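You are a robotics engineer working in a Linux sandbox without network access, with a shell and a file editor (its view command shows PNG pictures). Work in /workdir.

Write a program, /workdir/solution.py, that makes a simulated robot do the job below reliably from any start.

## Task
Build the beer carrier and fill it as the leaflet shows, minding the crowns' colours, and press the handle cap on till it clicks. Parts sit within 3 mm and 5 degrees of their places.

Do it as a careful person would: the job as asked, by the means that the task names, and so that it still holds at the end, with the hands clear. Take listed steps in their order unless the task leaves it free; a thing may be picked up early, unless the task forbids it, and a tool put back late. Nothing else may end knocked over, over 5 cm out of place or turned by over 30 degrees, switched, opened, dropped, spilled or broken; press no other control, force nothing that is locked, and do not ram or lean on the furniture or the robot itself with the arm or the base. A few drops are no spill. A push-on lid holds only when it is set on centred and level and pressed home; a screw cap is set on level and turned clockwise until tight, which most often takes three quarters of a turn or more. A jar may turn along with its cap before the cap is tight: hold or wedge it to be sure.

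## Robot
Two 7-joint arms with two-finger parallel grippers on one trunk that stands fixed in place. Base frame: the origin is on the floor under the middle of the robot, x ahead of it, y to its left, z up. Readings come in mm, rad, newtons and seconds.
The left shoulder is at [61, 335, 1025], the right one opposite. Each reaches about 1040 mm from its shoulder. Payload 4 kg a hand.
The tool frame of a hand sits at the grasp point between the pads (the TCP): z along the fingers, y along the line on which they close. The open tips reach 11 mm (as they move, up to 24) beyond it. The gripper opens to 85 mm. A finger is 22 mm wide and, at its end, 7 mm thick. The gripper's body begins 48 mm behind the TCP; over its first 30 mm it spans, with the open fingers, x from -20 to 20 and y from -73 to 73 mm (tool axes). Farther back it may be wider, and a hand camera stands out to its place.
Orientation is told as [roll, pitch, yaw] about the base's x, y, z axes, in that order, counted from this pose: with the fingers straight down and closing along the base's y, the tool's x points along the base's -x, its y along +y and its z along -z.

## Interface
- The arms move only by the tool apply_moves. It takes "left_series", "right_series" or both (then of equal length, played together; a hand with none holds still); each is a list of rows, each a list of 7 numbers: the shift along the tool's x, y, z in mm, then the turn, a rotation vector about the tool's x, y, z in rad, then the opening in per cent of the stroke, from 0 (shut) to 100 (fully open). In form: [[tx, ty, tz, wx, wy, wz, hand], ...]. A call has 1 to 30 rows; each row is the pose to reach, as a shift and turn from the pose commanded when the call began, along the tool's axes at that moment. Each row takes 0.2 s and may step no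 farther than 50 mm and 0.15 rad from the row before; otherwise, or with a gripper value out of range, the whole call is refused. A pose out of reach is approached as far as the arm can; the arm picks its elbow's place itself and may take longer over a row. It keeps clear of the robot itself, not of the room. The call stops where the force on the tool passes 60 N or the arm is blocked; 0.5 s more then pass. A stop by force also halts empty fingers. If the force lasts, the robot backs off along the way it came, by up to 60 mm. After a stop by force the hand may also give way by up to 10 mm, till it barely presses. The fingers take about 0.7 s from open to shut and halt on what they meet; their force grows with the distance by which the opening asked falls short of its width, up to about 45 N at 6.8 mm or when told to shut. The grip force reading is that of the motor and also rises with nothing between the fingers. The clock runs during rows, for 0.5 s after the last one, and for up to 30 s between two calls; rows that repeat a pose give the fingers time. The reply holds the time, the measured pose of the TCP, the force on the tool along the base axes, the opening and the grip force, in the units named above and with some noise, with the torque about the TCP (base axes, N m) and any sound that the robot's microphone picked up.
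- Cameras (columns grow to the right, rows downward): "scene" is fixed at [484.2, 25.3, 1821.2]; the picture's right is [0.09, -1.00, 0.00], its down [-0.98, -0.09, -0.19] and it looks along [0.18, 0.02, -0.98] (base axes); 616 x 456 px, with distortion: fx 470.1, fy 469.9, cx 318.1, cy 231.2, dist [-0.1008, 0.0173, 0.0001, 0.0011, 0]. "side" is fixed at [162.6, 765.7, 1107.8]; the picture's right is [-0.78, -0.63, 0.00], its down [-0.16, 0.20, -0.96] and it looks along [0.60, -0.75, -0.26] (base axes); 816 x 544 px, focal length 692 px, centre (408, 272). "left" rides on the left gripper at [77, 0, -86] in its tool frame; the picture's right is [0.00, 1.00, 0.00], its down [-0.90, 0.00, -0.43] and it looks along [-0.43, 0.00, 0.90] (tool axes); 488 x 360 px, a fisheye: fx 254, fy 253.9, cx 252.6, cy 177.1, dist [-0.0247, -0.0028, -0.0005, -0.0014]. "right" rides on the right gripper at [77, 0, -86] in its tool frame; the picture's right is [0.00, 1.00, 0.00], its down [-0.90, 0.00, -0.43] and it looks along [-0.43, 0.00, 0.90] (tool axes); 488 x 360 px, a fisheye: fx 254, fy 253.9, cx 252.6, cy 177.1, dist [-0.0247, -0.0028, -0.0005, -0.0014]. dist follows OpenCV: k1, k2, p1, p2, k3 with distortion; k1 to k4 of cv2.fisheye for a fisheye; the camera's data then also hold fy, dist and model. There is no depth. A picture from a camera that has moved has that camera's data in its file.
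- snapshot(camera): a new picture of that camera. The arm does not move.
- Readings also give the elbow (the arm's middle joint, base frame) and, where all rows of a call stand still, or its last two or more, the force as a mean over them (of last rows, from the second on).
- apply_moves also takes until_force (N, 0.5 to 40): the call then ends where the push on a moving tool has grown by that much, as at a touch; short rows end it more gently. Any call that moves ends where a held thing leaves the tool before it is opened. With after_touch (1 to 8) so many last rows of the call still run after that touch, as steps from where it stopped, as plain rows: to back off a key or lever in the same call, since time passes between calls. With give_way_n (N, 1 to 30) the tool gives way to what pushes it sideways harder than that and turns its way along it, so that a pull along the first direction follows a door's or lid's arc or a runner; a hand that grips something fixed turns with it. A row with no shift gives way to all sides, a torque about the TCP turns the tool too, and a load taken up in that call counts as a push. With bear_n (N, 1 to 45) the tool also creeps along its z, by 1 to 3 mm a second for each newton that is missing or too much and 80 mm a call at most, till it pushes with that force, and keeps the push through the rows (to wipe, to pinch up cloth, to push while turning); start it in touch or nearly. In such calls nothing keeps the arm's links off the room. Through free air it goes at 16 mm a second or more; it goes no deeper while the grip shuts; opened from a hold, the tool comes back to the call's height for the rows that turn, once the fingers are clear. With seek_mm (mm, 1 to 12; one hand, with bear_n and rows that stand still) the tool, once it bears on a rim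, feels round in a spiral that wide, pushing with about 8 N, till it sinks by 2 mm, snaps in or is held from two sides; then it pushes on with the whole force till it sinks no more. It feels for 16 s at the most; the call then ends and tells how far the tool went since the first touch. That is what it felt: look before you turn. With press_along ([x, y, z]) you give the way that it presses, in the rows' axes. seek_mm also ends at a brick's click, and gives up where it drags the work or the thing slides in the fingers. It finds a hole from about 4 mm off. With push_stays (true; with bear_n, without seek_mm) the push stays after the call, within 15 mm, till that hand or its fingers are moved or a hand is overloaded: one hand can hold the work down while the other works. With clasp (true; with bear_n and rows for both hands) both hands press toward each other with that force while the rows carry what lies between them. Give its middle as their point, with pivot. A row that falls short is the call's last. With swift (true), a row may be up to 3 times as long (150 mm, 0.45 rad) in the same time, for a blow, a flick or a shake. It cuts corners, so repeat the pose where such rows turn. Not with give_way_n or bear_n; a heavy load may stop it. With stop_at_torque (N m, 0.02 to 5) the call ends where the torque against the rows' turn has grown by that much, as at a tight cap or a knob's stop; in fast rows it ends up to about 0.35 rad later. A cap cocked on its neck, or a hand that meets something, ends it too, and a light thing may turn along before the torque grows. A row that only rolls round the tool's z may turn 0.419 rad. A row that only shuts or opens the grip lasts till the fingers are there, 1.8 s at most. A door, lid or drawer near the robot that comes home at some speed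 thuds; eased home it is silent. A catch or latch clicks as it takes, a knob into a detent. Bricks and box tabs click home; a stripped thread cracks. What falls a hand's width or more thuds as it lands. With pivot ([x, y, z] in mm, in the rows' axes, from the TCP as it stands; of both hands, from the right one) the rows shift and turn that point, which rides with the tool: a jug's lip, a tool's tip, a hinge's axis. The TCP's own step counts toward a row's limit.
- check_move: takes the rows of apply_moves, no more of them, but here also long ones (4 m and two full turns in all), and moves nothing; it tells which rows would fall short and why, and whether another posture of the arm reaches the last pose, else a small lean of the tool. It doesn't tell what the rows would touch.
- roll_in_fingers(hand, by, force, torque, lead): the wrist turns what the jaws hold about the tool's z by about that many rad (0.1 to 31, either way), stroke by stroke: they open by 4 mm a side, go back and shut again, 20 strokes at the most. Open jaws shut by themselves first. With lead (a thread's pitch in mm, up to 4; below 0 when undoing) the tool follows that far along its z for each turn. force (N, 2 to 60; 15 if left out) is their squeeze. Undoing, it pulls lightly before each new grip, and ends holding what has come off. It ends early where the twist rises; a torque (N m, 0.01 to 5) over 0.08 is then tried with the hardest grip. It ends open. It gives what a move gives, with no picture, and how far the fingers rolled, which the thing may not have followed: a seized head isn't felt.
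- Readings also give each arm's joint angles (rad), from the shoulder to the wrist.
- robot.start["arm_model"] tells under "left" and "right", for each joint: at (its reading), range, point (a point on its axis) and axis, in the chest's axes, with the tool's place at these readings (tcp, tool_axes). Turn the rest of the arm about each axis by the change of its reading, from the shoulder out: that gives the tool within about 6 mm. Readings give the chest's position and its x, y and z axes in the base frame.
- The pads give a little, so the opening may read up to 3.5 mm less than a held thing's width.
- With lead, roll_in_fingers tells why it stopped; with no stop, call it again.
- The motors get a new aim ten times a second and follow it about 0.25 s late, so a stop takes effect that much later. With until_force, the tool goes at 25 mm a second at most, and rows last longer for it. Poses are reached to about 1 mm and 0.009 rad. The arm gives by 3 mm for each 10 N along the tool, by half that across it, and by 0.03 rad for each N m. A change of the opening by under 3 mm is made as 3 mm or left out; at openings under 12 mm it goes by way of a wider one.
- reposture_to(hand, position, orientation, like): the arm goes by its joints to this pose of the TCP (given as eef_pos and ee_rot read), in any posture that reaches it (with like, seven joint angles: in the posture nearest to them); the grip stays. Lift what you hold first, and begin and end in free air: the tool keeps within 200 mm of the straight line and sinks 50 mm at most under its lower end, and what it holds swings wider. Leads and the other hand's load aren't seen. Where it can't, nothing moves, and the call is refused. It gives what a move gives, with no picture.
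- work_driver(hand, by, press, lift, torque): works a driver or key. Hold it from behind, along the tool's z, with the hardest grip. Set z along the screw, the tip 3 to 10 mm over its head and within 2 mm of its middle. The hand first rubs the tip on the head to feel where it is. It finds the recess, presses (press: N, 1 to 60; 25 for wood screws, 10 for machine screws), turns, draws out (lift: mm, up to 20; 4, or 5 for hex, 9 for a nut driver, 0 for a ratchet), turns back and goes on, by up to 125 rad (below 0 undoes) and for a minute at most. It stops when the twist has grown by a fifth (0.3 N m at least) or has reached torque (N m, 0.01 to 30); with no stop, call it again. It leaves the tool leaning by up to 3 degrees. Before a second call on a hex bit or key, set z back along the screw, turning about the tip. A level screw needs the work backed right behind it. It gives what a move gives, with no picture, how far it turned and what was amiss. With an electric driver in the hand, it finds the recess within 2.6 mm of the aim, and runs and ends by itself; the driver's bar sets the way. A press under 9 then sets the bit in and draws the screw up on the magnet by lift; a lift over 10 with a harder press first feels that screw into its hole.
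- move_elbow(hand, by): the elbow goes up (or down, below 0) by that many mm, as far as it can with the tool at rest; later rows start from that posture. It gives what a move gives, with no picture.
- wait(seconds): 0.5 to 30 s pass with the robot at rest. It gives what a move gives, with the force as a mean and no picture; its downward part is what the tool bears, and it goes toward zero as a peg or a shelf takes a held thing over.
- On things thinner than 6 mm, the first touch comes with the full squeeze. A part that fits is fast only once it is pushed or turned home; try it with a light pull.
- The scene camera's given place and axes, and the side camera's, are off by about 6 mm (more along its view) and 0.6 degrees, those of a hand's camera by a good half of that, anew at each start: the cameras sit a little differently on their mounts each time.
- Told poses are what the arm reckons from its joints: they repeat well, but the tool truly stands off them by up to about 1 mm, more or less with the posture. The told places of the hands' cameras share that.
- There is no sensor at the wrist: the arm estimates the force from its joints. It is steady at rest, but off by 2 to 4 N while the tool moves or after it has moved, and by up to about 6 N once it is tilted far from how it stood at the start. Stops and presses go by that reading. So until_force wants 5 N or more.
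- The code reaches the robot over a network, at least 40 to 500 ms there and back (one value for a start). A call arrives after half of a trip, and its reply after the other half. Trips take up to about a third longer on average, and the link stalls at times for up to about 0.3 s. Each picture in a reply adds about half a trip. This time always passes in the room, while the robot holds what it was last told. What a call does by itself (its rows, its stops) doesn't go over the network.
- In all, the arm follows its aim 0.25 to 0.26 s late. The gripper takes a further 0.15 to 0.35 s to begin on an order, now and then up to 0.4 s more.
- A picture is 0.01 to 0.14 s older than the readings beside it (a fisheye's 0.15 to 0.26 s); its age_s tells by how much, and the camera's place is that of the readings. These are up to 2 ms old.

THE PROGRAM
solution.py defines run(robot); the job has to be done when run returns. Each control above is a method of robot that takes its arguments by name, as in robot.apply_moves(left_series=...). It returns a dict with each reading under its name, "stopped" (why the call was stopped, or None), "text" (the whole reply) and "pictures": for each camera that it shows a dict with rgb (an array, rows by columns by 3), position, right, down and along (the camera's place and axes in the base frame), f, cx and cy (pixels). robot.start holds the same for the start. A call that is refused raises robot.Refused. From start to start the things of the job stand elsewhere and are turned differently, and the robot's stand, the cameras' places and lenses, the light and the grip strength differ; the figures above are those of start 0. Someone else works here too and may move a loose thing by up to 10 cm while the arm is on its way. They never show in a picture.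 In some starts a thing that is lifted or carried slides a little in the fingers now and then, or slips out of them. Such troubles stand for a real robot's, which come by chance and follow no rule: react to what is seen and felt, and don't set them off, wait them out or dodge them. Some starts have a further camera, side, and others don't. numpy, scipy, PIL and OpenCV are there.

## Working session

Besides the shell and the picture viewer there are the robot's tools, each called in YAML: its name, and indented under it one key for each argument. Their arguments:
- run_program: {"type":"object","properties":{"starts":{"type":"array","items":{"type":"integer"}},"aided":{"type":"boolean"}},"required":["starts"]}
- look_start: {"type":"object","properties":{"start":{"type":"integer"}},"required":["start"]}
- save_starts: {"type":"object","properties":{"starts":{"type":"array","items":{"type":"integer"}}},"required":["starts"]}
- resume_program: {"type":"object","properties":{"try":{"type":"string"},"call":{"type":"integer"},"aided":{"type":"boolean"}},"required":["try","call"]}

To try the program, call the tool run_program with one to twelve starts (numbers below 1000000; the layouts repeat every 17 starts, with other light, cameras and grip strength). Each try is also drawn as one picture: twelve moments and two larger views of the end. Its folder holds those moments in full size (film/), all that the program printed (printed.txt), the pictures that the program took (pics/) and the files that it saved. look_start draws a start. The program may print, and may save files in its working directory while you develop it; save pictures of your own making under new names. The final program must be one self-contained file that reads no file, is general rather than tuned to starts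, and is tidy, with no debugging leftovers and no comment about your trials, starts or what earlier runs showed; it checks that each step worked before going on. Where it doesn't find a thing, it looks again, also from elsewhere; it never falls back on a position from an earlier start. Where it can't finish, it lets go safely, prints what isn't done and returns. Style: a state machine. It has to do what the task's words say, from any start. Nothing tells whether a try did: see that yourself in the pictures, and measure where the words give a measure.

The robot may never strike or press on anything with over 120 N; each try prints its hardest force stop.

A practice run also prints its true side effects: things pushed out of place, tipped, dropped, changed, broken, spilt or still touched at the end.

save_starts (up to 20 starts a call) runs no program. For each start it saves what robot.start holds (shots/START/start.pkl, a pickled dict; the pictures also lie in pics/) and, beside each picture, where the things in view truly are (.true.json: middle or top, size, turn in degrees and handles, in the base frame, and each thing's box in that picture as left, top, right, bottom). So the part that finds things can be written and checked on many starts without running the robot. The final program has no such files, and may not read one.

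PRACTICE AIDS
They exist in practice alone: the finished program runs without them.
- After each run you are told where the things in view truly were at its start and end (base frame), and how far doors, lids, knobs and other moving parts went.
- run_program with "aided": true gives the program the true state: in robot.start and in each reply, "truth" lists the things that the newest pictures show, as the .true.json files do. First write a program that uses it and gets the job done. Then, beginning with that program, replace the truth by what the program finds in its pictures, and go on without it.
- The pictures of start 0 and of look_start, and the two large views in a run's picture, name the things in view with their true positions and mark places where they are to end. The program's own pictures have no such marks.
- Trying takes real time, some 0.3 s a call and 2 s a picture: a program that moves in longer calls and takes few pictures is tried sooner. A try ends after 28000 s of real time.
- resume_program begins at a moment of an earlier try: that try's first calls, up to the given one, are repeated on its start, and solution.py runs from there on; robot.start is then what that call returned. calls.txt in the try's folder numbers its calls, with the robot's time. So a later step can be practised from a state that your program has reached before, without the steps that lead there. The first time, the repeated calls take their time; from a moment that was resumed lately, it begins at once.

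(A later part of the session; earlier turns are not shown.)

View /workdir/v/a.png

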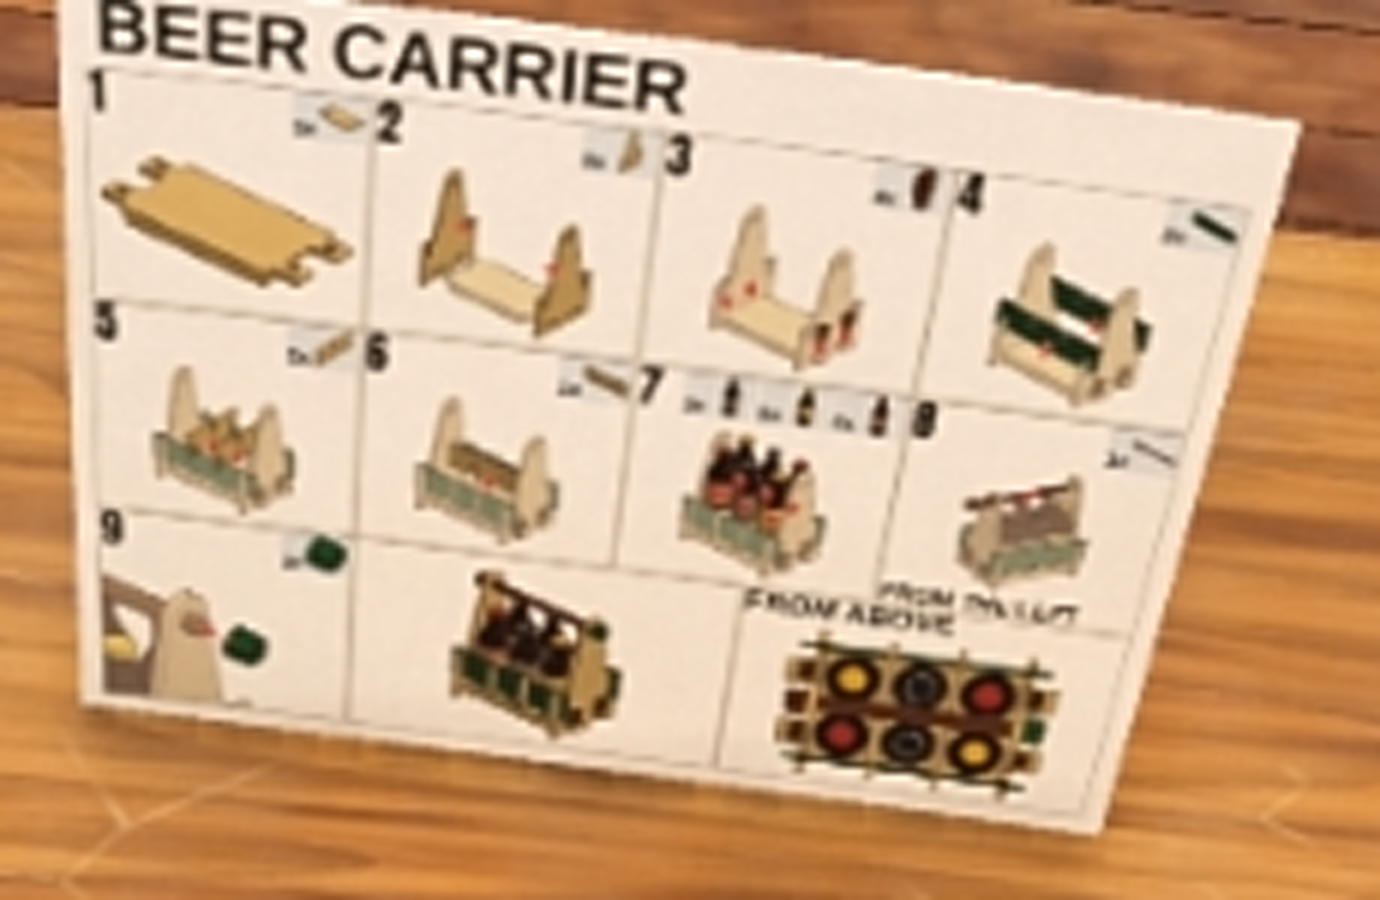

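View /workdir/v/b.png

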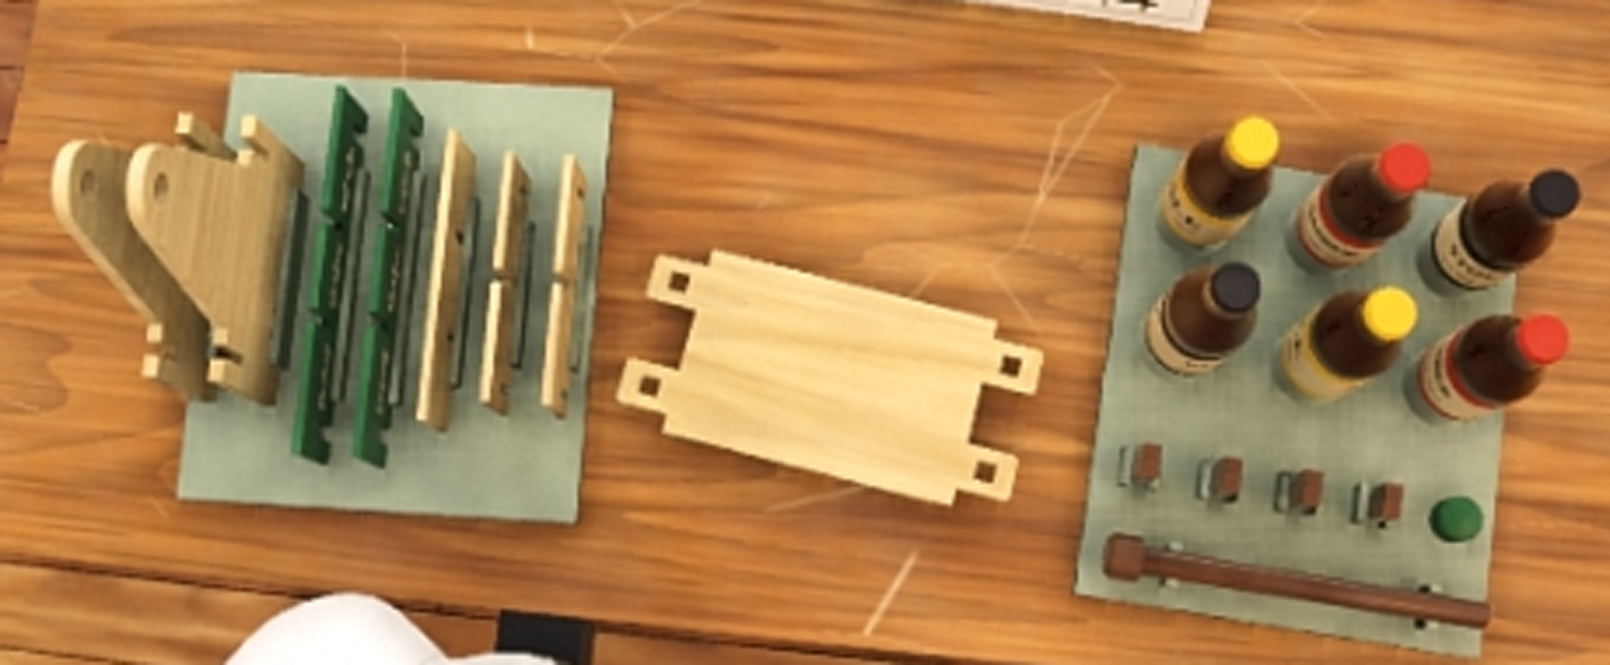

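View /workdir/v/c.png

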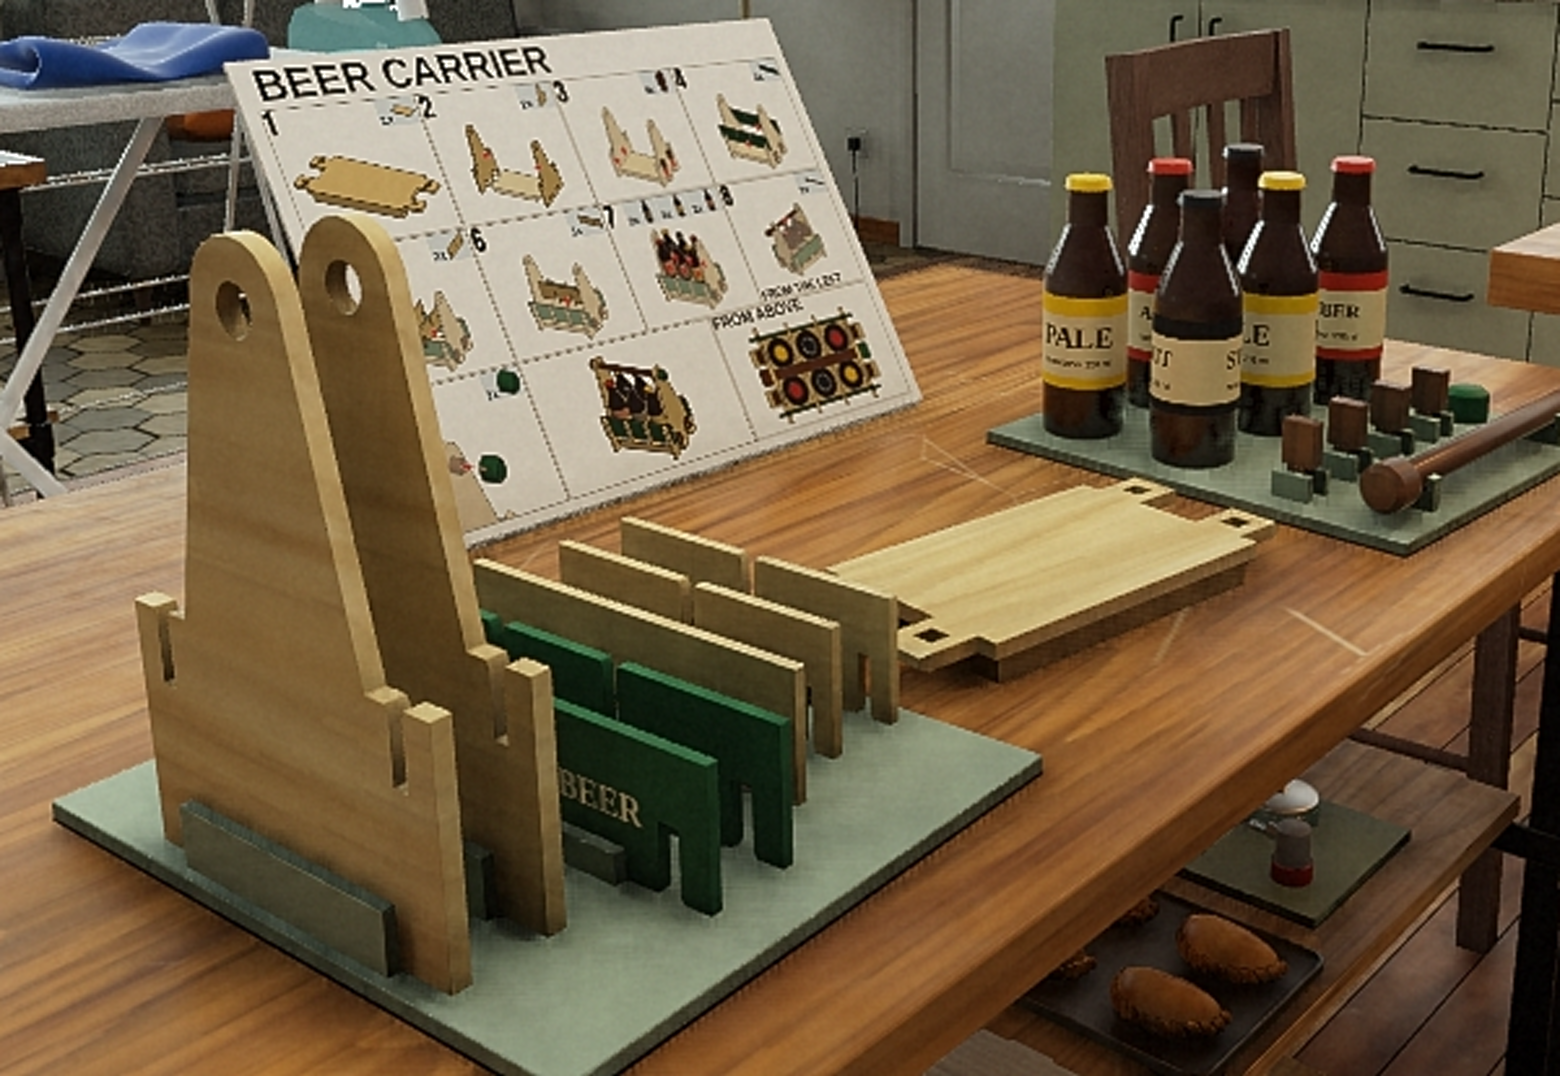

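View /workdir/v/m1.png

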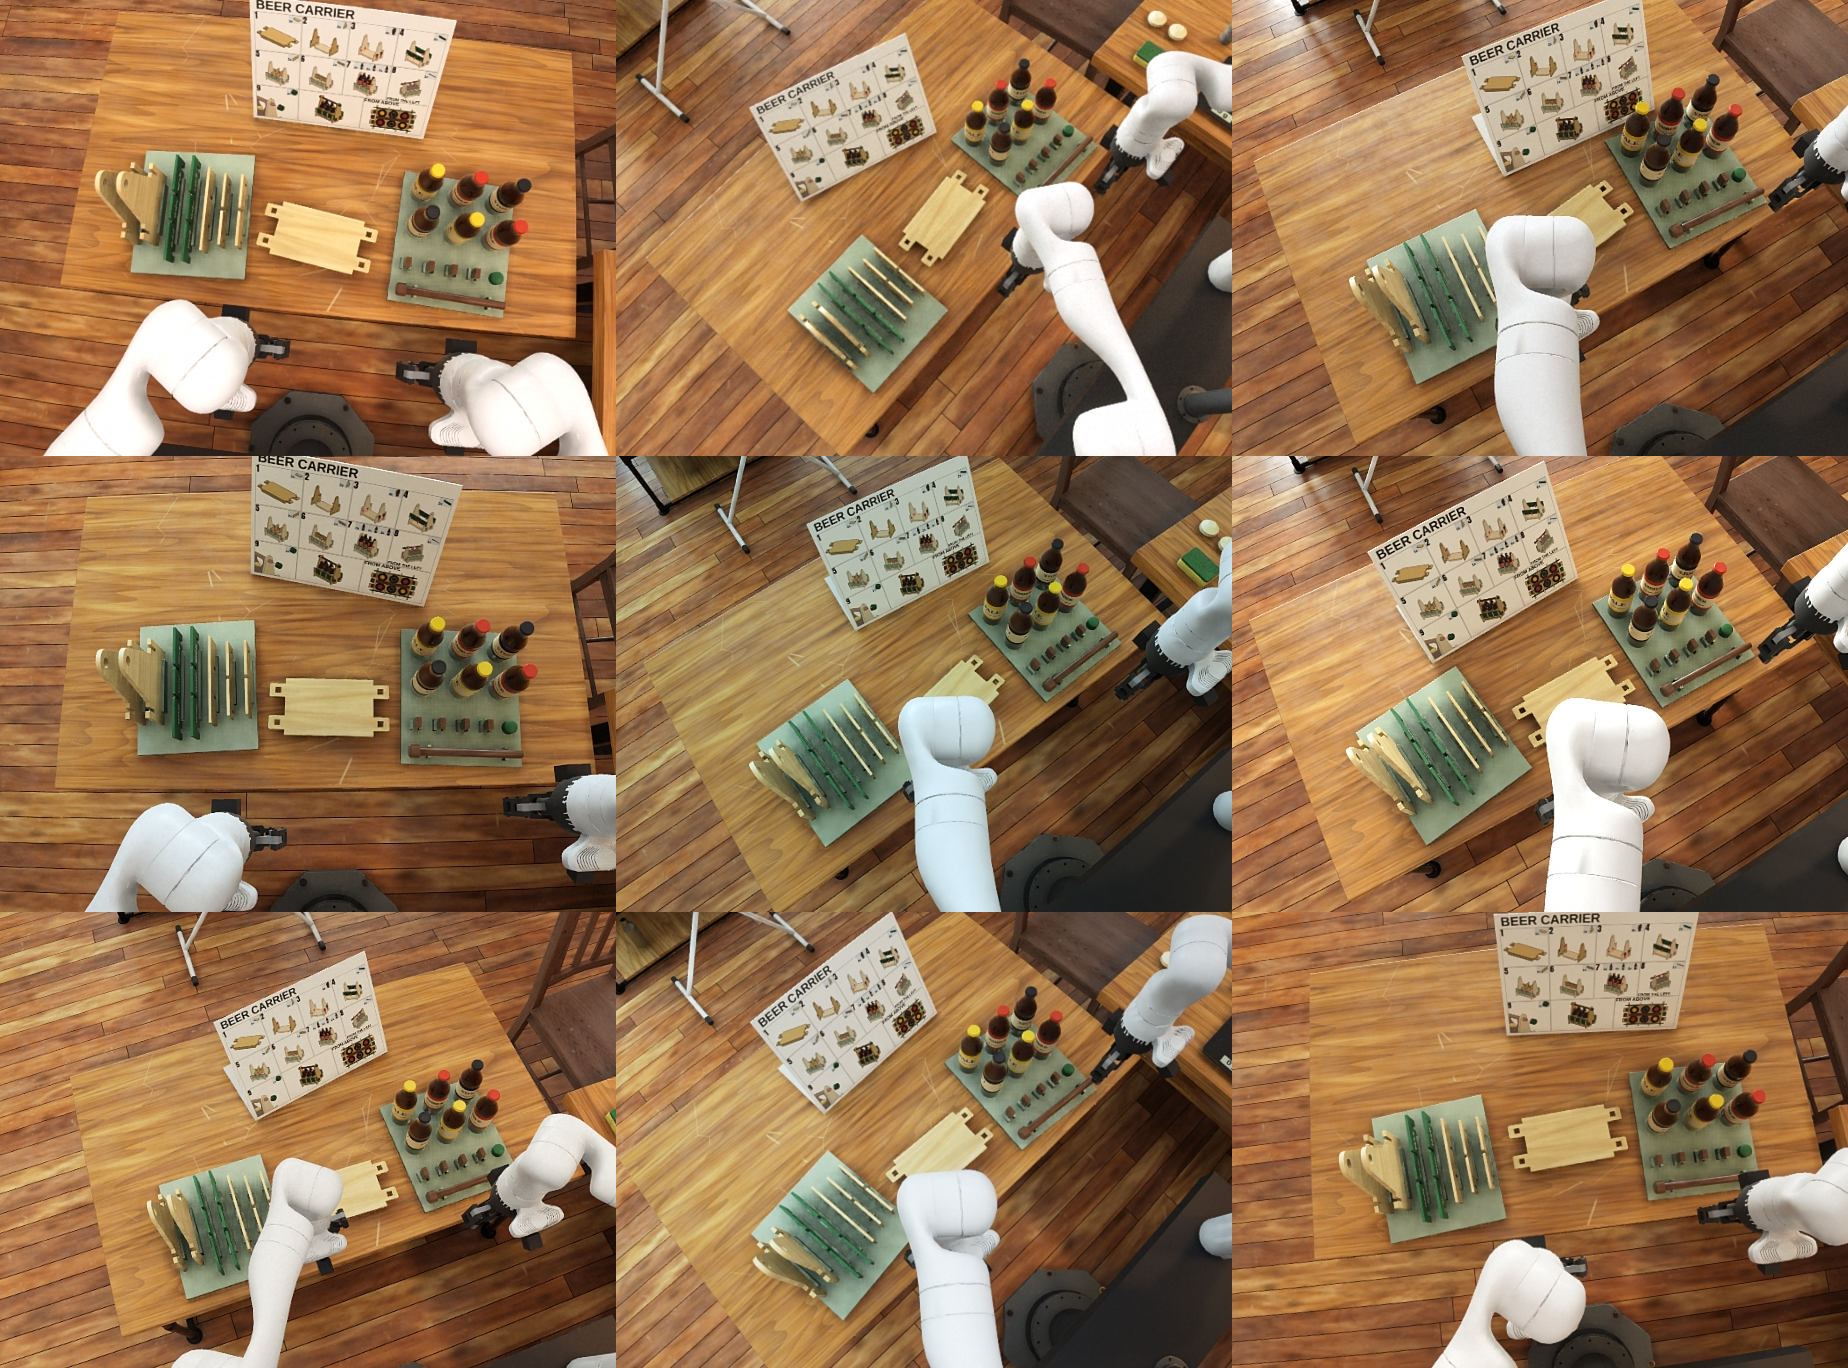

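View /workdir/v/m2.png

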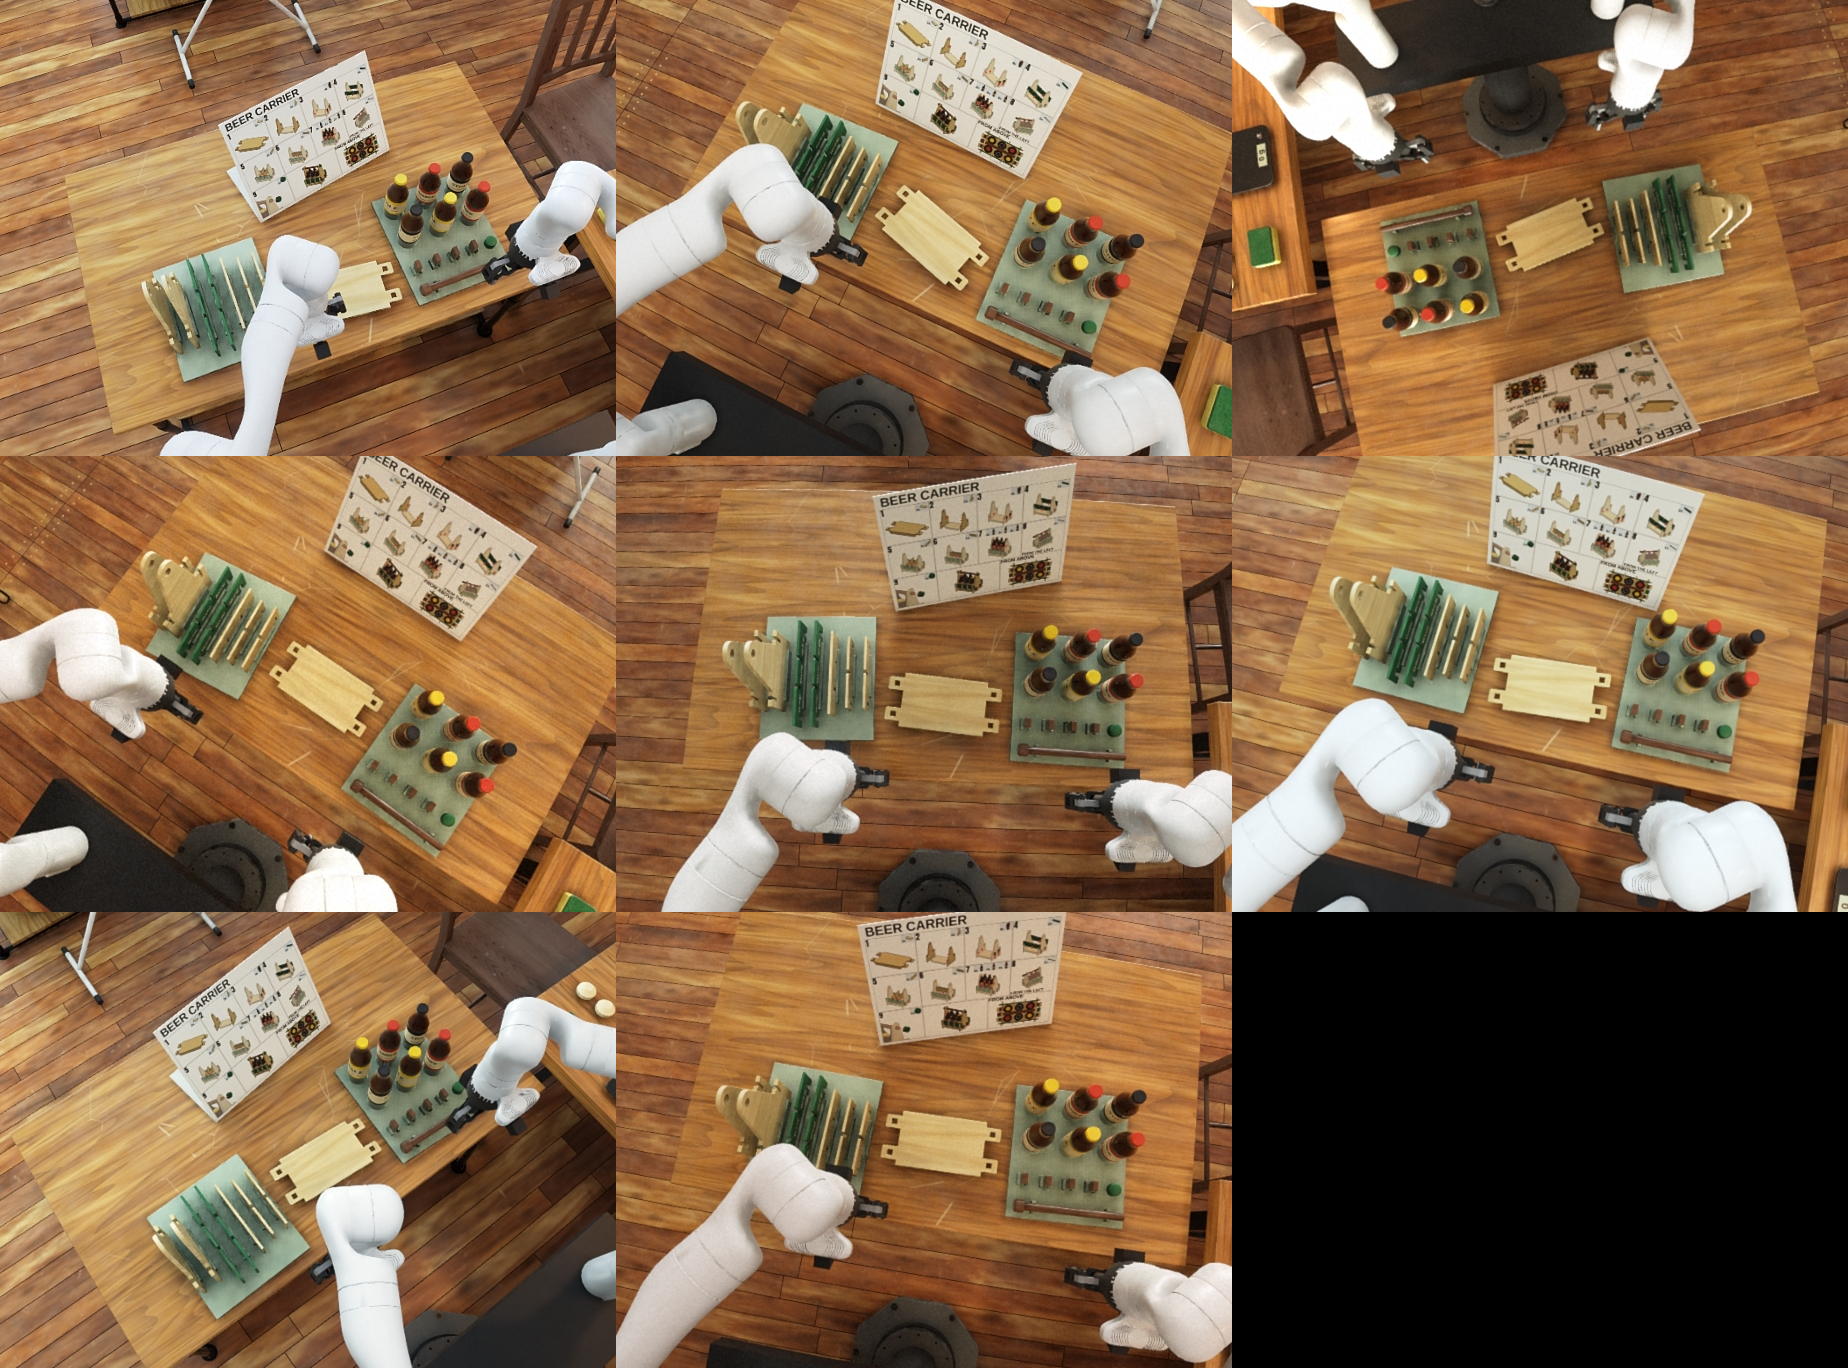

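```bash
cd /workdir; python3 -c "
import json,pickle,glob
for s in range(17):
    d=pickle.load(open(f'shots/{s}/start.pkl','rb'))
    th={}
    for f in sorted(glob.glob(f'shots/{s}/pics/*.true.json')):
        for t in json.load(open(f))['things']:
            th[(t['name'],tuple(t['centre']))]=t
    print(s,d['left_eef_pos'],d['right_eef_pos'],d['chest position'],d['pictures']['scene']['position'], len(th), d['arm_model']['left']['point'][1])
    seen=set()
    print('    ',end='')
    for k,t in th.items():
        if t['name'] in seen: continue
        seen.add(t['name'])
        if t['name'] in ('side rail','long divider','cross divider','amber beer bottle','pale beer bottle'): continue
        print(t['name'][:9],[int(x) for x in t['centre']],int(t['yaw']),end='; ')
    print()
names=set()
for f in glob.glob('shots/*/pics/*.true.json'):
    for t in json.load(open(f))['things']: names.add((t['name'],tuple(t['size']),tuple(sorted(t.keys()))))
for n in sorted(names):print(n[:2])
"; python3 -c "
import numpy,scipy,cv2,PIL;print(numpy.__version__,scipy.__version__,cv2.__version__,PIL.__version__)"; python3 -c "import matplotlib"
```

```text
0 [440.3, 130.9, 1079.1] [425.4, -173.8, 1082.4] [-0.2, 0.1, 1024.8] [ 484.2   25.3 1821.2] 16 [60.6, 335.3, 0.0]
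    carrier f [673, 41, 752] -99; end panel [700, 459, 872] 3; locking p [633, -166, 772] -94; stout bee [720, -187, 834] -144; 
1 [444.6, 116.8, 1084.1] [430.0, -163.9, 1091.8] [-0.2, 0.1, 1024.8] [ 375.5  441.9 2110.6] 16 [60.9, 335.3, 0.0]
    carrier f [710, 34, 752] -85; end panel [696, 465, 872] -1; locking p [628, -175, 772] -93; stout bee [715, -194, 834] -143; 
2 [501.0, 210.0, 1012.0] [472.5, -268.8, 1032.1] [0.2, -0.2, 1024.7] [ 365.8  268.3 1769.6] 16 [59.2, 335.3, 0.0]
    carrier f [687, 32, 752] -81; end panel [699, 462, 872] -1; locking p [631, -168, 772] -93; stout bee [718, -188, 834] -143; 
3 [427.7, 167.9, 1071.0] [463.1, -283.8, 1082.6] [-0.0, 0.0, 1024.8] [ 482.3   46.9 1819.2] 16 [58.8, 335.2, 0.0]
    carrier f [676, 22, 752] -92; end panel [725, 440, 872] 3; locking p [636, -167, 772] -93; stout bee [723, -187, 834] -143; 
4 [506.8, 195.4, 997.4] [425.2, -174.9, 1070.4] [0.1, -0.2, 1024.9] [ 411.4  282.8 1781. ] 16 [59.1, 335.3, 0.0]
    carrier f [660, 44, 752] -81; end panel [709, 464, 872] 2; locking p [617, -174, 772] -89; stout bee [706, -188, 834] -139; 
5 [431.6, 157.2, 1057.3] [478.5, -258.0, 1077.3] [0.1, -0.0, 1024.8] [ 362.9  251.7 1769.1] 16 [59.6, 335.4, 0.0]
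    carrier f [654, 27, 752] -88; end panel [676, 455, 872] 8; locking p [632, -170, 772] -90; stout bee [720, -185, 834] -140; 
6 [519.0, 163.0, 993.7] [426.4, -172.7, 1072.7] [0.0, 0.2, 1024.9] [ 250.4  231.9 2101.3] 16 [59.6, 335.4, 0.0]
    carrier f [656, 40, 752] -92; end panel [684, 454, 872] -1; locking p [632, -170, 772] -90; stout bee [720, -185, 834] -140; 
7 [513.1, 178.6, 1009.3] [520.4, -288.9, 1032.0] [-0.1, 0.1, 1024.9] [ 466.8  254.2 1790.1] 16 [59.1, 335.3, 0.0]
    carrier f [672, 23, 752] -92; end panel [692, 450, 872] 7; locking p [629, -174, 772] -95; stout bee [716, -196, 834] -145; 
8 [445.6, 112.7, 1049.7] [497.6, -219.8, 1045.2] [-0.2, 0.0, 1024.8] [ 496.    88.6 1828. ] 16 [60.4, 335.4, 0.0]
    carrier f [713, 23, 752] -87; end panel [670, 452, 872] 6; locking p [633, -173, 772] -90; stout bee [721, -188, 834] -140; 
9 [523.0, 145.9, 1018.5] [476.2, -262.2, 1057.3] [-0.2, -0.0, 1024.7] [ 219.   225.4 2083.9] 16 [59.8, 335.4, 0.0]
    carrier f [640, 16, 752] -95; end panel [713, 440, 872] 2; locking p [638, -175, 772] -89; stout bee [726, -189, 834] -139; 
10 [522.4, 151.5, 1024.4] [468.0, -276.9, 1022.6] [0.0, 0.1, 1024.9] [ 457.4  -77.8 1815.2] 16 [60.5, 335.4, 0.0]
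    carrier f [660, 24, 752] -107; end panel [693, 451, 872] 1; locking p [616, -174, 772] -90; stout bee [705, -188, 834] -140; 
11 [497.5, 218.9, 1004.9] [489.7, -235.7, 1011.5] [-0.0, -0.0, 1024.8] [ 780.4   20.4 1842.9] 16 [58.9, 335.3, 0.0]
    carrier f [677, 29, 752] -80; end panel [725, 445, 872] -2; locking p [632, -170, 772] -90; stout bee [720, -185, 834] -140; 
12 [496.6, 220.3, 1029.2] [430.8, -161.2, 1074.3] [-0.0, -0.0, 1024.9] [ 527.9  -76.  1832.6] 16 [57.7, 334.9, 0.0]
    carrier f [710, 26, 752] -92; end panel [697, 458, 872] 6; locking p [616, -166, 772] -93; stout bee [703, -186, 834] -143; 
13 [509.8, 186.5, 1029.5] [485.2, -245.0, 1030.8] [0.0, 0.3, 1024.8] [ 532.    43.1 1825.9] 16 [59.5, 335.3, 0.0]
    carrier f [678, 24, 752] -95; end panel [729, 444, 872] 2; locking p [639, -167, 772] -92; stout bee [727, -186, 834] -142; 
14 [441.1, 129.1, 1070.3] [424.7, -177.3, 1092.9] [-0.1, -0.1, 1024.9] [ 464.3  -23.  1813.9] 16 [60.9, 335.3, 0.0]
    carrier f [648, 17, 752] -86; end panel [706, 444, 872] -1; locking p [638, -174, 772] -90; stout bee [726, -189, 834] -140; 
15 [426.9, 172.2, 1093.6] [503.8, -204.2, 1055.0] [0.1, -0.2, 1024.9] [ 323.3  314.4 2089.7] 16 [59.6, 335.4, 0.0]
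    carrier f [680, 21, 752] -94; end panel [674, 437, 872] 2; locking p [649, -166, 772] -93; stout bee [736, -186, 834] -143; 
16 [520.0, 158.1, 1024.4] [465.5, -280.8, 1026.1] [0.0, -0.1, 1024.9] [ 514.7   11.  1825.7] 16 [59.7, 335.4, 0.0]
    carrier f [692, 20, 752] -89; end panel [677, 437, 872] -2; locking p [640, -174, 772] -88; stout bee [729, -185, 834] -138; 
('amber beer bottle', (55.0, 55.0, 170.0))
('amber beer bottle', (55.0, 55.0, 170.0))
('carrier floor', (264.0, 126.0, 24.0))
('cross divider', (164.0, 6.0, 60.0))
('end panel', (170.0, 9.0, 247.0))
('locking peg', (12.0, 22.0, 47.0))
('long divider', (191.0, 6.0, 60.0))
('pale beer bottle', (55.0, 55.0, 170.0))
('pale beer bottle', (55.0, 55.0, 170.0))
('side rail', (244.0, 6.0, 60.0))
('stout beer bottle', (55.0, 55.0, 170.0))
2.3.5 1.16.1 4.12.0 12.3.0Traceback (most recent call last):
  File "<string>", line 1, in <module>
    import matplotlib
ModuleNotFoundError: No module named 'matplotlib'
```

```bash
mkdir -p /workdir/dev && cd /workdir/dev && cat > geo.py <<'EOF'
import numpy as np, cv2, json, pickle
from scipy.spatial.transform import Rotation as Rot
R0=np.diag([-1.,1.,-1.])
def rpy2R(r): return Rot.from_euler('xyz',r).as_matrix()@R0
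def R2rpy(R): return Rot.from_matrix(R@R0.T).as_euler('xyz')
class Cam:
    def __init__(s,d):
        s.p=np.array(d['position'],float)
        R=np.array([d['right'],d['down'],d['along']],float).T
        u,_,v=np.linalg.svd(R); s.R=u@v
        s.fx=d['f']; s.fy=d.get('fy',d['f']); s.cx=d['cx']; s.cy=d['cy']
        s.model=d.get('model','pin'); s.k=np.array(d.get('dist',[0]*5),float)
        s.rgb=d.get('rgb')
    def projc(s,Q):
        if s.model=='fisheye':
            r=np.hypot(Q[...,0],Q[...,1])+1e-12; t=np.arctan2(r,Q[...,2]); t2=t*t
            td=t*(1+t2*(s.k[0]+t2*(s.k[1]+t2*(s.k[2]+t2*s.k[3]))))
            x=Q[...,0]*td/r; y=Q[...,1]*td/r
        else:
            a=Q[...,0]/Q[...,2]; b=Q[...,1]/Q[...,2]; r2=a*a+b*b; k=s.k
            g=1+r2*(k[0]+r2*(k[1]+r2*k[4]))
            x=a*g+2*k[2]*a*b+k[3]*(r2+2*a*a); y=b*g+k[2]*(r2+2*b*b)+2*k[3]*a*b
        return np.stack([s.fx*x+s.cx,s.fy*y+s.cy],-1)
    def proj(s,P): return s.projc((np.asarray(P,float)-s.p)@s.R)
    def ray(s,uv):
        uv=np.asarray(uv,float); x=(uv[...,0]-s.cx)/s.fx; y=(uv[...,1]-s.cy)/s.fy; k=s.k
        if s.model=='fisheye':
            td=np.hypot(x,y)+1e-12; t=td.copy()
            for _ in range(12):
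                t2=t*t; t=td/(1+t2*(k[0]+t2*(k[1]+t2*(k[2]+t2*k[3]))))
            d=np.stack([x/td*np.sin(t),y/td*np.sin(t),np.cos(t)],-1)
        else:
            a,b=x.copy(),y.copy()
            for _ in range(12):
                r2=a*a+b*b; g=1+r2*(k[0]+r2*(k[1]+r2*k[4]))
                a,b=(x-2*k[2]*a*b-k[3]*(r2+2*a*a))/g,(y-k[2]*(r2+2*b*b)-2*k[3]*a*b)/g
            d=np.stack([a,b,np.ones_like(a)],-1); d/=np.linalg.norm(d,axis=-1,keepdims=True)
        return d@s.R.T
    def onz(s,uv,z):
        d=s.ray(uv); return s.p+d*((z-s.p[2])/d[...,2])[...,None]
def load(path):
    d=json.load(open(path[:-4]+'.json')); d['rgb']=cv2.imread(path)[...,::-1].copy(); return Cam(d)
EOF
python3 -c "
from geo import *
c=load('../shots/0/pics/000_scene.png'); s=load('../shots/0/pics/000_side.png')
print(c.onz([[254,117],[423,138]],740))
def tri(a,b):
    A=np.zeros((3,3));B=np.zeros(3)
    for cam,uv in ((c,a),(s,b)):
        d=cam.ray(uv);M=np.eye(3)-np.outer(d,d);A+=M;B+=M@cam.p
    return np.linalg.solve(A,B)
print(tri([456,20],[345,138]))
print('table',c.onz([[118,12],[572,40],[576,337],[62,285]],740))
print('rack',c.onz([[146,151],[255,155],[245,279],[131,272]],749))
print('mat',c.onz([[405,171],[503,317],[388,300]],749))
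print('cap',c.onz([[496,278]],770),'handle',c.onz([[401,289],[505,305]],770))
"
```

```text
[[ 958.36308148  229.88864689  740.        ]
 [ 943.16272919 -189.34266641  740.        ]]
[1085.86847519 -192.16229357 1009.0716878 ]
table [[1233.35478642  637.74270743  740.        ]
 [1267.54238159 -578.98956222  740.        ]
 [ 494.92577745 -574.5843018   740.        ]
 [ 500.53308951  636.18504991  740.        ]]
rack [[844.00852657 481.98109478 749.        ]
 [856.78511787 213.37172239 749.        ]
 [558.79582529 200.31509883 749.        ]
 [548.04211162 468.41403929 749.        ]]
mat [[ 850.87402248 -148.31792071  749.        ]
 [ 526.83890492 -394.54040428  749.        ]
 [ 542.29756045 -128.31392244  749.        ]]
cap [[ 612.18001648 -367.2539499   770.        ]] handle [[ 568.17128712 -152.60047466  770.        ]
 [ 553.11709789 -390.01269382  770.        ]]
```

```bash
cd /workdir && cat > solution.py <<'EOF'
import numpy as np, os, pickle, time
from scipy.spatial.transform import Rotation as Rot
R0=np.diag([-1.,1.,-1.])
def rpy2R(r): return Rot.from_euler('xyz',r).as_matrix()@R0
def R2rpy(R): return Rot.from_matrix(R@R0.T).as_euler('xyz')
CAMP=np.array([77,0,-86.])
class Arm:
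    def __init__(s,robot,n):
        s.r=robot;s.n=n;s.p=np.array(robot.start[n+'_eef_pos']);s.R=rpy2R(robot.start[n+'_ee_rot']);s.g=100
    def go(s,p,R):
        p=np.array(p,float)
        d=s.R.T@(p-s.p); w=Rot.from_matrix(s.R.T@R).as_rotvec()
        n=int(max(1,np.ceil(np.linalg.norm(d)/45),np.ceil(np.linalg.norm(w)/.14)))
        rows=[list(d*k/n)+list(w*k/n)+[s.g] for k in range(1,n+1)]
        rows=[[float(x) for x in r] for r in rows]
        t=time.time()
        r=s.r.apply_moves(**{s.n+'_series':rows})
        s.p=p;s.R=R
        e=np.array(r[s.n+'_eef_pos'])-p
        er=Rot.from_matrix(rpy2R(r[s.n+'_ee_rot'])@R.T).as_rotvec()
        print(s.n,n,'t',r['time_s'],'err',e.round(1),er.round(4),r['stopped'],list(r['pictures']),r[s.n+'_wrist_force'],r[s.n+'_joint angles'],round(time.time()-t,2))
        if np.linalg.norm(e)>5:
            print(r['text'])
            s.p=np.array(r[s.n+'_eef_pos']);s.R=rpy2R(r[s.n+'_ee_rot'])
        return r
    def look(s,campos,rpy):
        R=rpy2R(np.radians(rpy))
        s.go(np.array(campos)-R@CAMP,R)
        t=time.time()
        r=s.r.snapshot(camera=s.n)
        print('  snap',r.get('time_s'),round(time.time()-t,2),list(r.keys()),r['pictures'][s.n]['position'])
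        return r
def run(robot):
    print(os.getcwd(), os.listdir('.'), os.path.exists('/workdir/dev/geo.py'))
    L=Arm(robot,'left');R=Arm(robot,'right')
    r=L.look([600,200,1150],[0,0,0]); print(r['text'])
    for y in (160,20,-110):
        L.look([820,y,1050],[0,-25,0])
        L.look([800,y,950],[0,-30,0]) if y<100 and y>-100 else None
    L.look([600,30,1050],[0,0,0])
    L.look([560,40,1000],[0,0,0])
    L.look([650,40,1000],[0,25,0])
    L.look([520,40,930],[0,-20,0])
    L.look([560,200,1050],[0,0,0])
    L.look([560,270,1030],[0,0,0])
    L.look([560,200,1130],[0,0,0])
    L.look([560,400,1150],[0,0,0])
    L.look([560,100,1150],[0,0,0])
    L.look([690,100,1050],[0,0,70])
    L.look([690,60,950],[0,-20,80])
    L.look([560,200,1150],[0,0,0])
    R.look([500,-260,1100],[0,0,0])
    R.look([500,-260,1000],[0,0,0])
    R.look([480,-180,930],[0,0,0])
    R.look([480,-340,930],[0,0,0])
    R.look([440,-260,880],[0,-30,0])
    R.look([560,-260,1100],[0,0,0])
    R.look([650,-260,1150],[0,0,0])
EOF
```

```text
(no output)
```

run_program:
  starts: [0]
  aided: true

```text
start 0: the program ran to its end; ended at 56 s after 48 calls; force stops 0; side effects: none; picture: runs/002_start0/film.png
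truly, at the start (base frame, mm): carrier floor middle [673.0, 41.0, 752.0], turned -99.0 degrees; end panel middle [700.0, 459.0, 872.0], turned 3.0 degrees; end panel middle [702.0, 417.0, 872.0], turned 3.0 degrees; side rail middle [703.0, 375.0, 779.0], turned 3.0 degrees; side rail middle [705.0, 336.0, 779.0], turned 3.0 degrees; long divider middle [707.0, 297.0, 779.0], turned 3.0 degrees; cross divider middle [709.0, 258.0, 779.0], turned 3.0 degrees; cross divider middle [710.0, 219.0, 779.0], turned 3.0 degrees; locking peg middle [633.0, -166.0, 772.0], turned -94.0 degrees; locking peg middle [630.0, -218.0, 772.0], turned -94.0 degrees; locking peg middle [627.0, -270.0, 772.0], turned -94.0 degrees; locking peg middle [623.0, -322.0, 772.0], turned -94.0 degrees; stout beer bottle middle [720.0, -187.0, 834.0], turned -144.0 degrees; pale beer bottle middle [714.0, -277.0, 834.0], turned -119.0 degrees; amber beer bottle middle [708.0, -366.0, 834.0], turned -94.0 degrees; pale beer bottle middle [808.0, -193.0, 834.0], turned -69.0 degrees
truly, at the end (base frame, mm): carrier floor middle [673.0, 41.0, 752.0], turned -99.0 degrees; end panel middle [700.0, 459.0, 872.0], turned 3.0 degrees; end panel middle [702.0, 417.0, 872.0], turned 3.0 degrees; side rail middle [703.0, 375.0, 779.0], turned 3.0 degrees; side rail middle [705.0, 336.0, 779.0], turned 3.0 degrees; long divider middle [707.0, 297.0, 779.0], turned 3.0 degrees; cross divider middle [709.0, 258.0, 779.0], turned 3.0 degrees; cross divider middle [710.0, 219.0, 779.0], turned 3.0 degrees; locking peg middle [633.0, -166.0, 772.0], turned -94.0 degrees; locking peg middle [630.0, -218.0, 772.0], turned -94.0 degrees; locking peg middle [627.0, -270.0, 772.0], turned -94.0 degrees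; locking peg middle [623.0, -322.0, 772.0], turned -94.0 degrees; stout beer bottle middle [720.0, -187.0, 834.0], turned -144.0 degrees; pale beer bottle middle [714.0, -277.0, 834.0], turned -119.0 degrees; amber beer bottle middle [708.0, -366.0, 834.0], turned -94.0 degrees; pale beer bottle middle [808.0, -193.0, 834.0], turned -69.0 degrees
9.8 1151. ]
right 5 t 42.2 err [-0.4  0.8  1.3] [0. 0. 0.] None [] [-1.9, 1.1, 0.0] [-0.227, 0.623, -0.684, 1.222, 0.382, 1.422, 2.724] 1.71
  snap None 0.85 ['stopped', 'text', 'taken', 'truth', 'pictures'] [ 500.6 -259.7 1100.8]
right 3 t 44.5 err [ 0.4 -0.5  1.1] [0. 0. 0.] None [] [0.1, 1.1, -0.4] [-0.232, 0.71, -0.649, 1.415, 0.443, 1.162, 2.665] 1.43
  snap None 0.65 ['stopped', 'text', 'taken', 'truth', 'pictures'] [ 501.3 -260.6 1000.6]
right 3 t 45.9 err [ 0.   0.1 -0.1] [-0.002  0.     0.   ] None [] [1.5, 2.4, 1.1] [-0.051, 0.792, -0.599, 1.515, 0.503, 0.993, 2.452] 0.93
  snap None 0.63 ['stopped', 'text', 'taken', 'truth', 'pictures'] [ 480.8 -180.   929.4]
right 4 t 47.6 err [0.  0.2 0.7] [0.005 0.    0.002] None [] [0.3, 0.7, 0.9] [-0.403, 0.759, -0.635, 1.6, 0.518, 0.955, 2.74] 1.0
  snap None 0.81 ['stopped', 'text', 'taken', 'truth', 'pictures'] [ 480.8 -340.7  929.9]
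right 4 t 50.0 err [0.1 1.1 0.8] [ 0.0061  0.0006 -0.0005] None [] [0.2, 2.0, -0.2] [0.473, 0.513, 0.363, 2.187, 1.023, -0.094, 1.897] 1.38
  snap None 0.7 ['stopped', 'text', 'taken', 'truth', 'pictures'] [ 441.2 -259.8  880.5]
right 5 t 53.3 err [0.2 0.  0.7] [ 0.003 -0.004 -0.002] None [] [-0.2, 1.8, 0.6] [-0.168, 0.778, -0.707, 0.948, 0.471, 1.548, 2.752] 1.93
  snap None 0.83 ['stopped', 'text', 'taken', 'truth', 'pictures'] [ 560.8 -260.4 1099.9]
right 3 t 55.5 err [-18.9   0.3 -10.3] [ 0.002 -0.    -0.002] None [] [0.6, 1.6, 0.3] [0.091, 1.079, -0.597, 0.066, 0.576, 2.007, 3.007] 1.17
time_s: 55.5
left_eef_pos: [636.4, 200.3, 1064.6]
left_ee_rot: [0.001, 0.0, -0.002]
left_wrist_force: [-0.3, -0.6, -1.2]
left_moment: [0.13, -0.06, 0.03]
left_finger_gap: 85.1
left_finger_force: 0.2
left_joint angles: [0.021, 0.784, -0.607, 0.724, 0.421, 1.717, 2.73]
left_elbow: [354.1, 329.9, 1326.0]
right_eef_pos: [708.1, -259.7, 1053.7]
right_ee_rot: [0.002, 0.0, -0.002]
right_wrist_force: [0.6, 1.6, 0.3]
right_moment: [-0.18, 0.05, 0.07]
right_finger_gap: 85.1
right_finger_force: 0.0
right_joint angles: [0.091, 1.079, -0.597, 0.066, 0.576, 2.007, 3.007]
right_elbow: [427.9, -303.0, 1227.0]
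right hand out of reach, approached as far as the arm can: row 3 (row 3: joint 4, 6 at its end (1 is at the shoulder); short by 22.0 mm and 0.0 rad)
right joints allow a turn about the tool's z of: [5.934, 0.0]
chest position: [-0.2, 0.1, 1024.8]
chest axes: [[1.0, 0.0, 0.0], [0.0, 1.0, 0.0], [0.0, 0.0, 1.0]]
  snap None 0.64 ['stopped', 'text', 'taken', 'truth', 'pictures'] [ 632.2 -260.4 1139.2]
```

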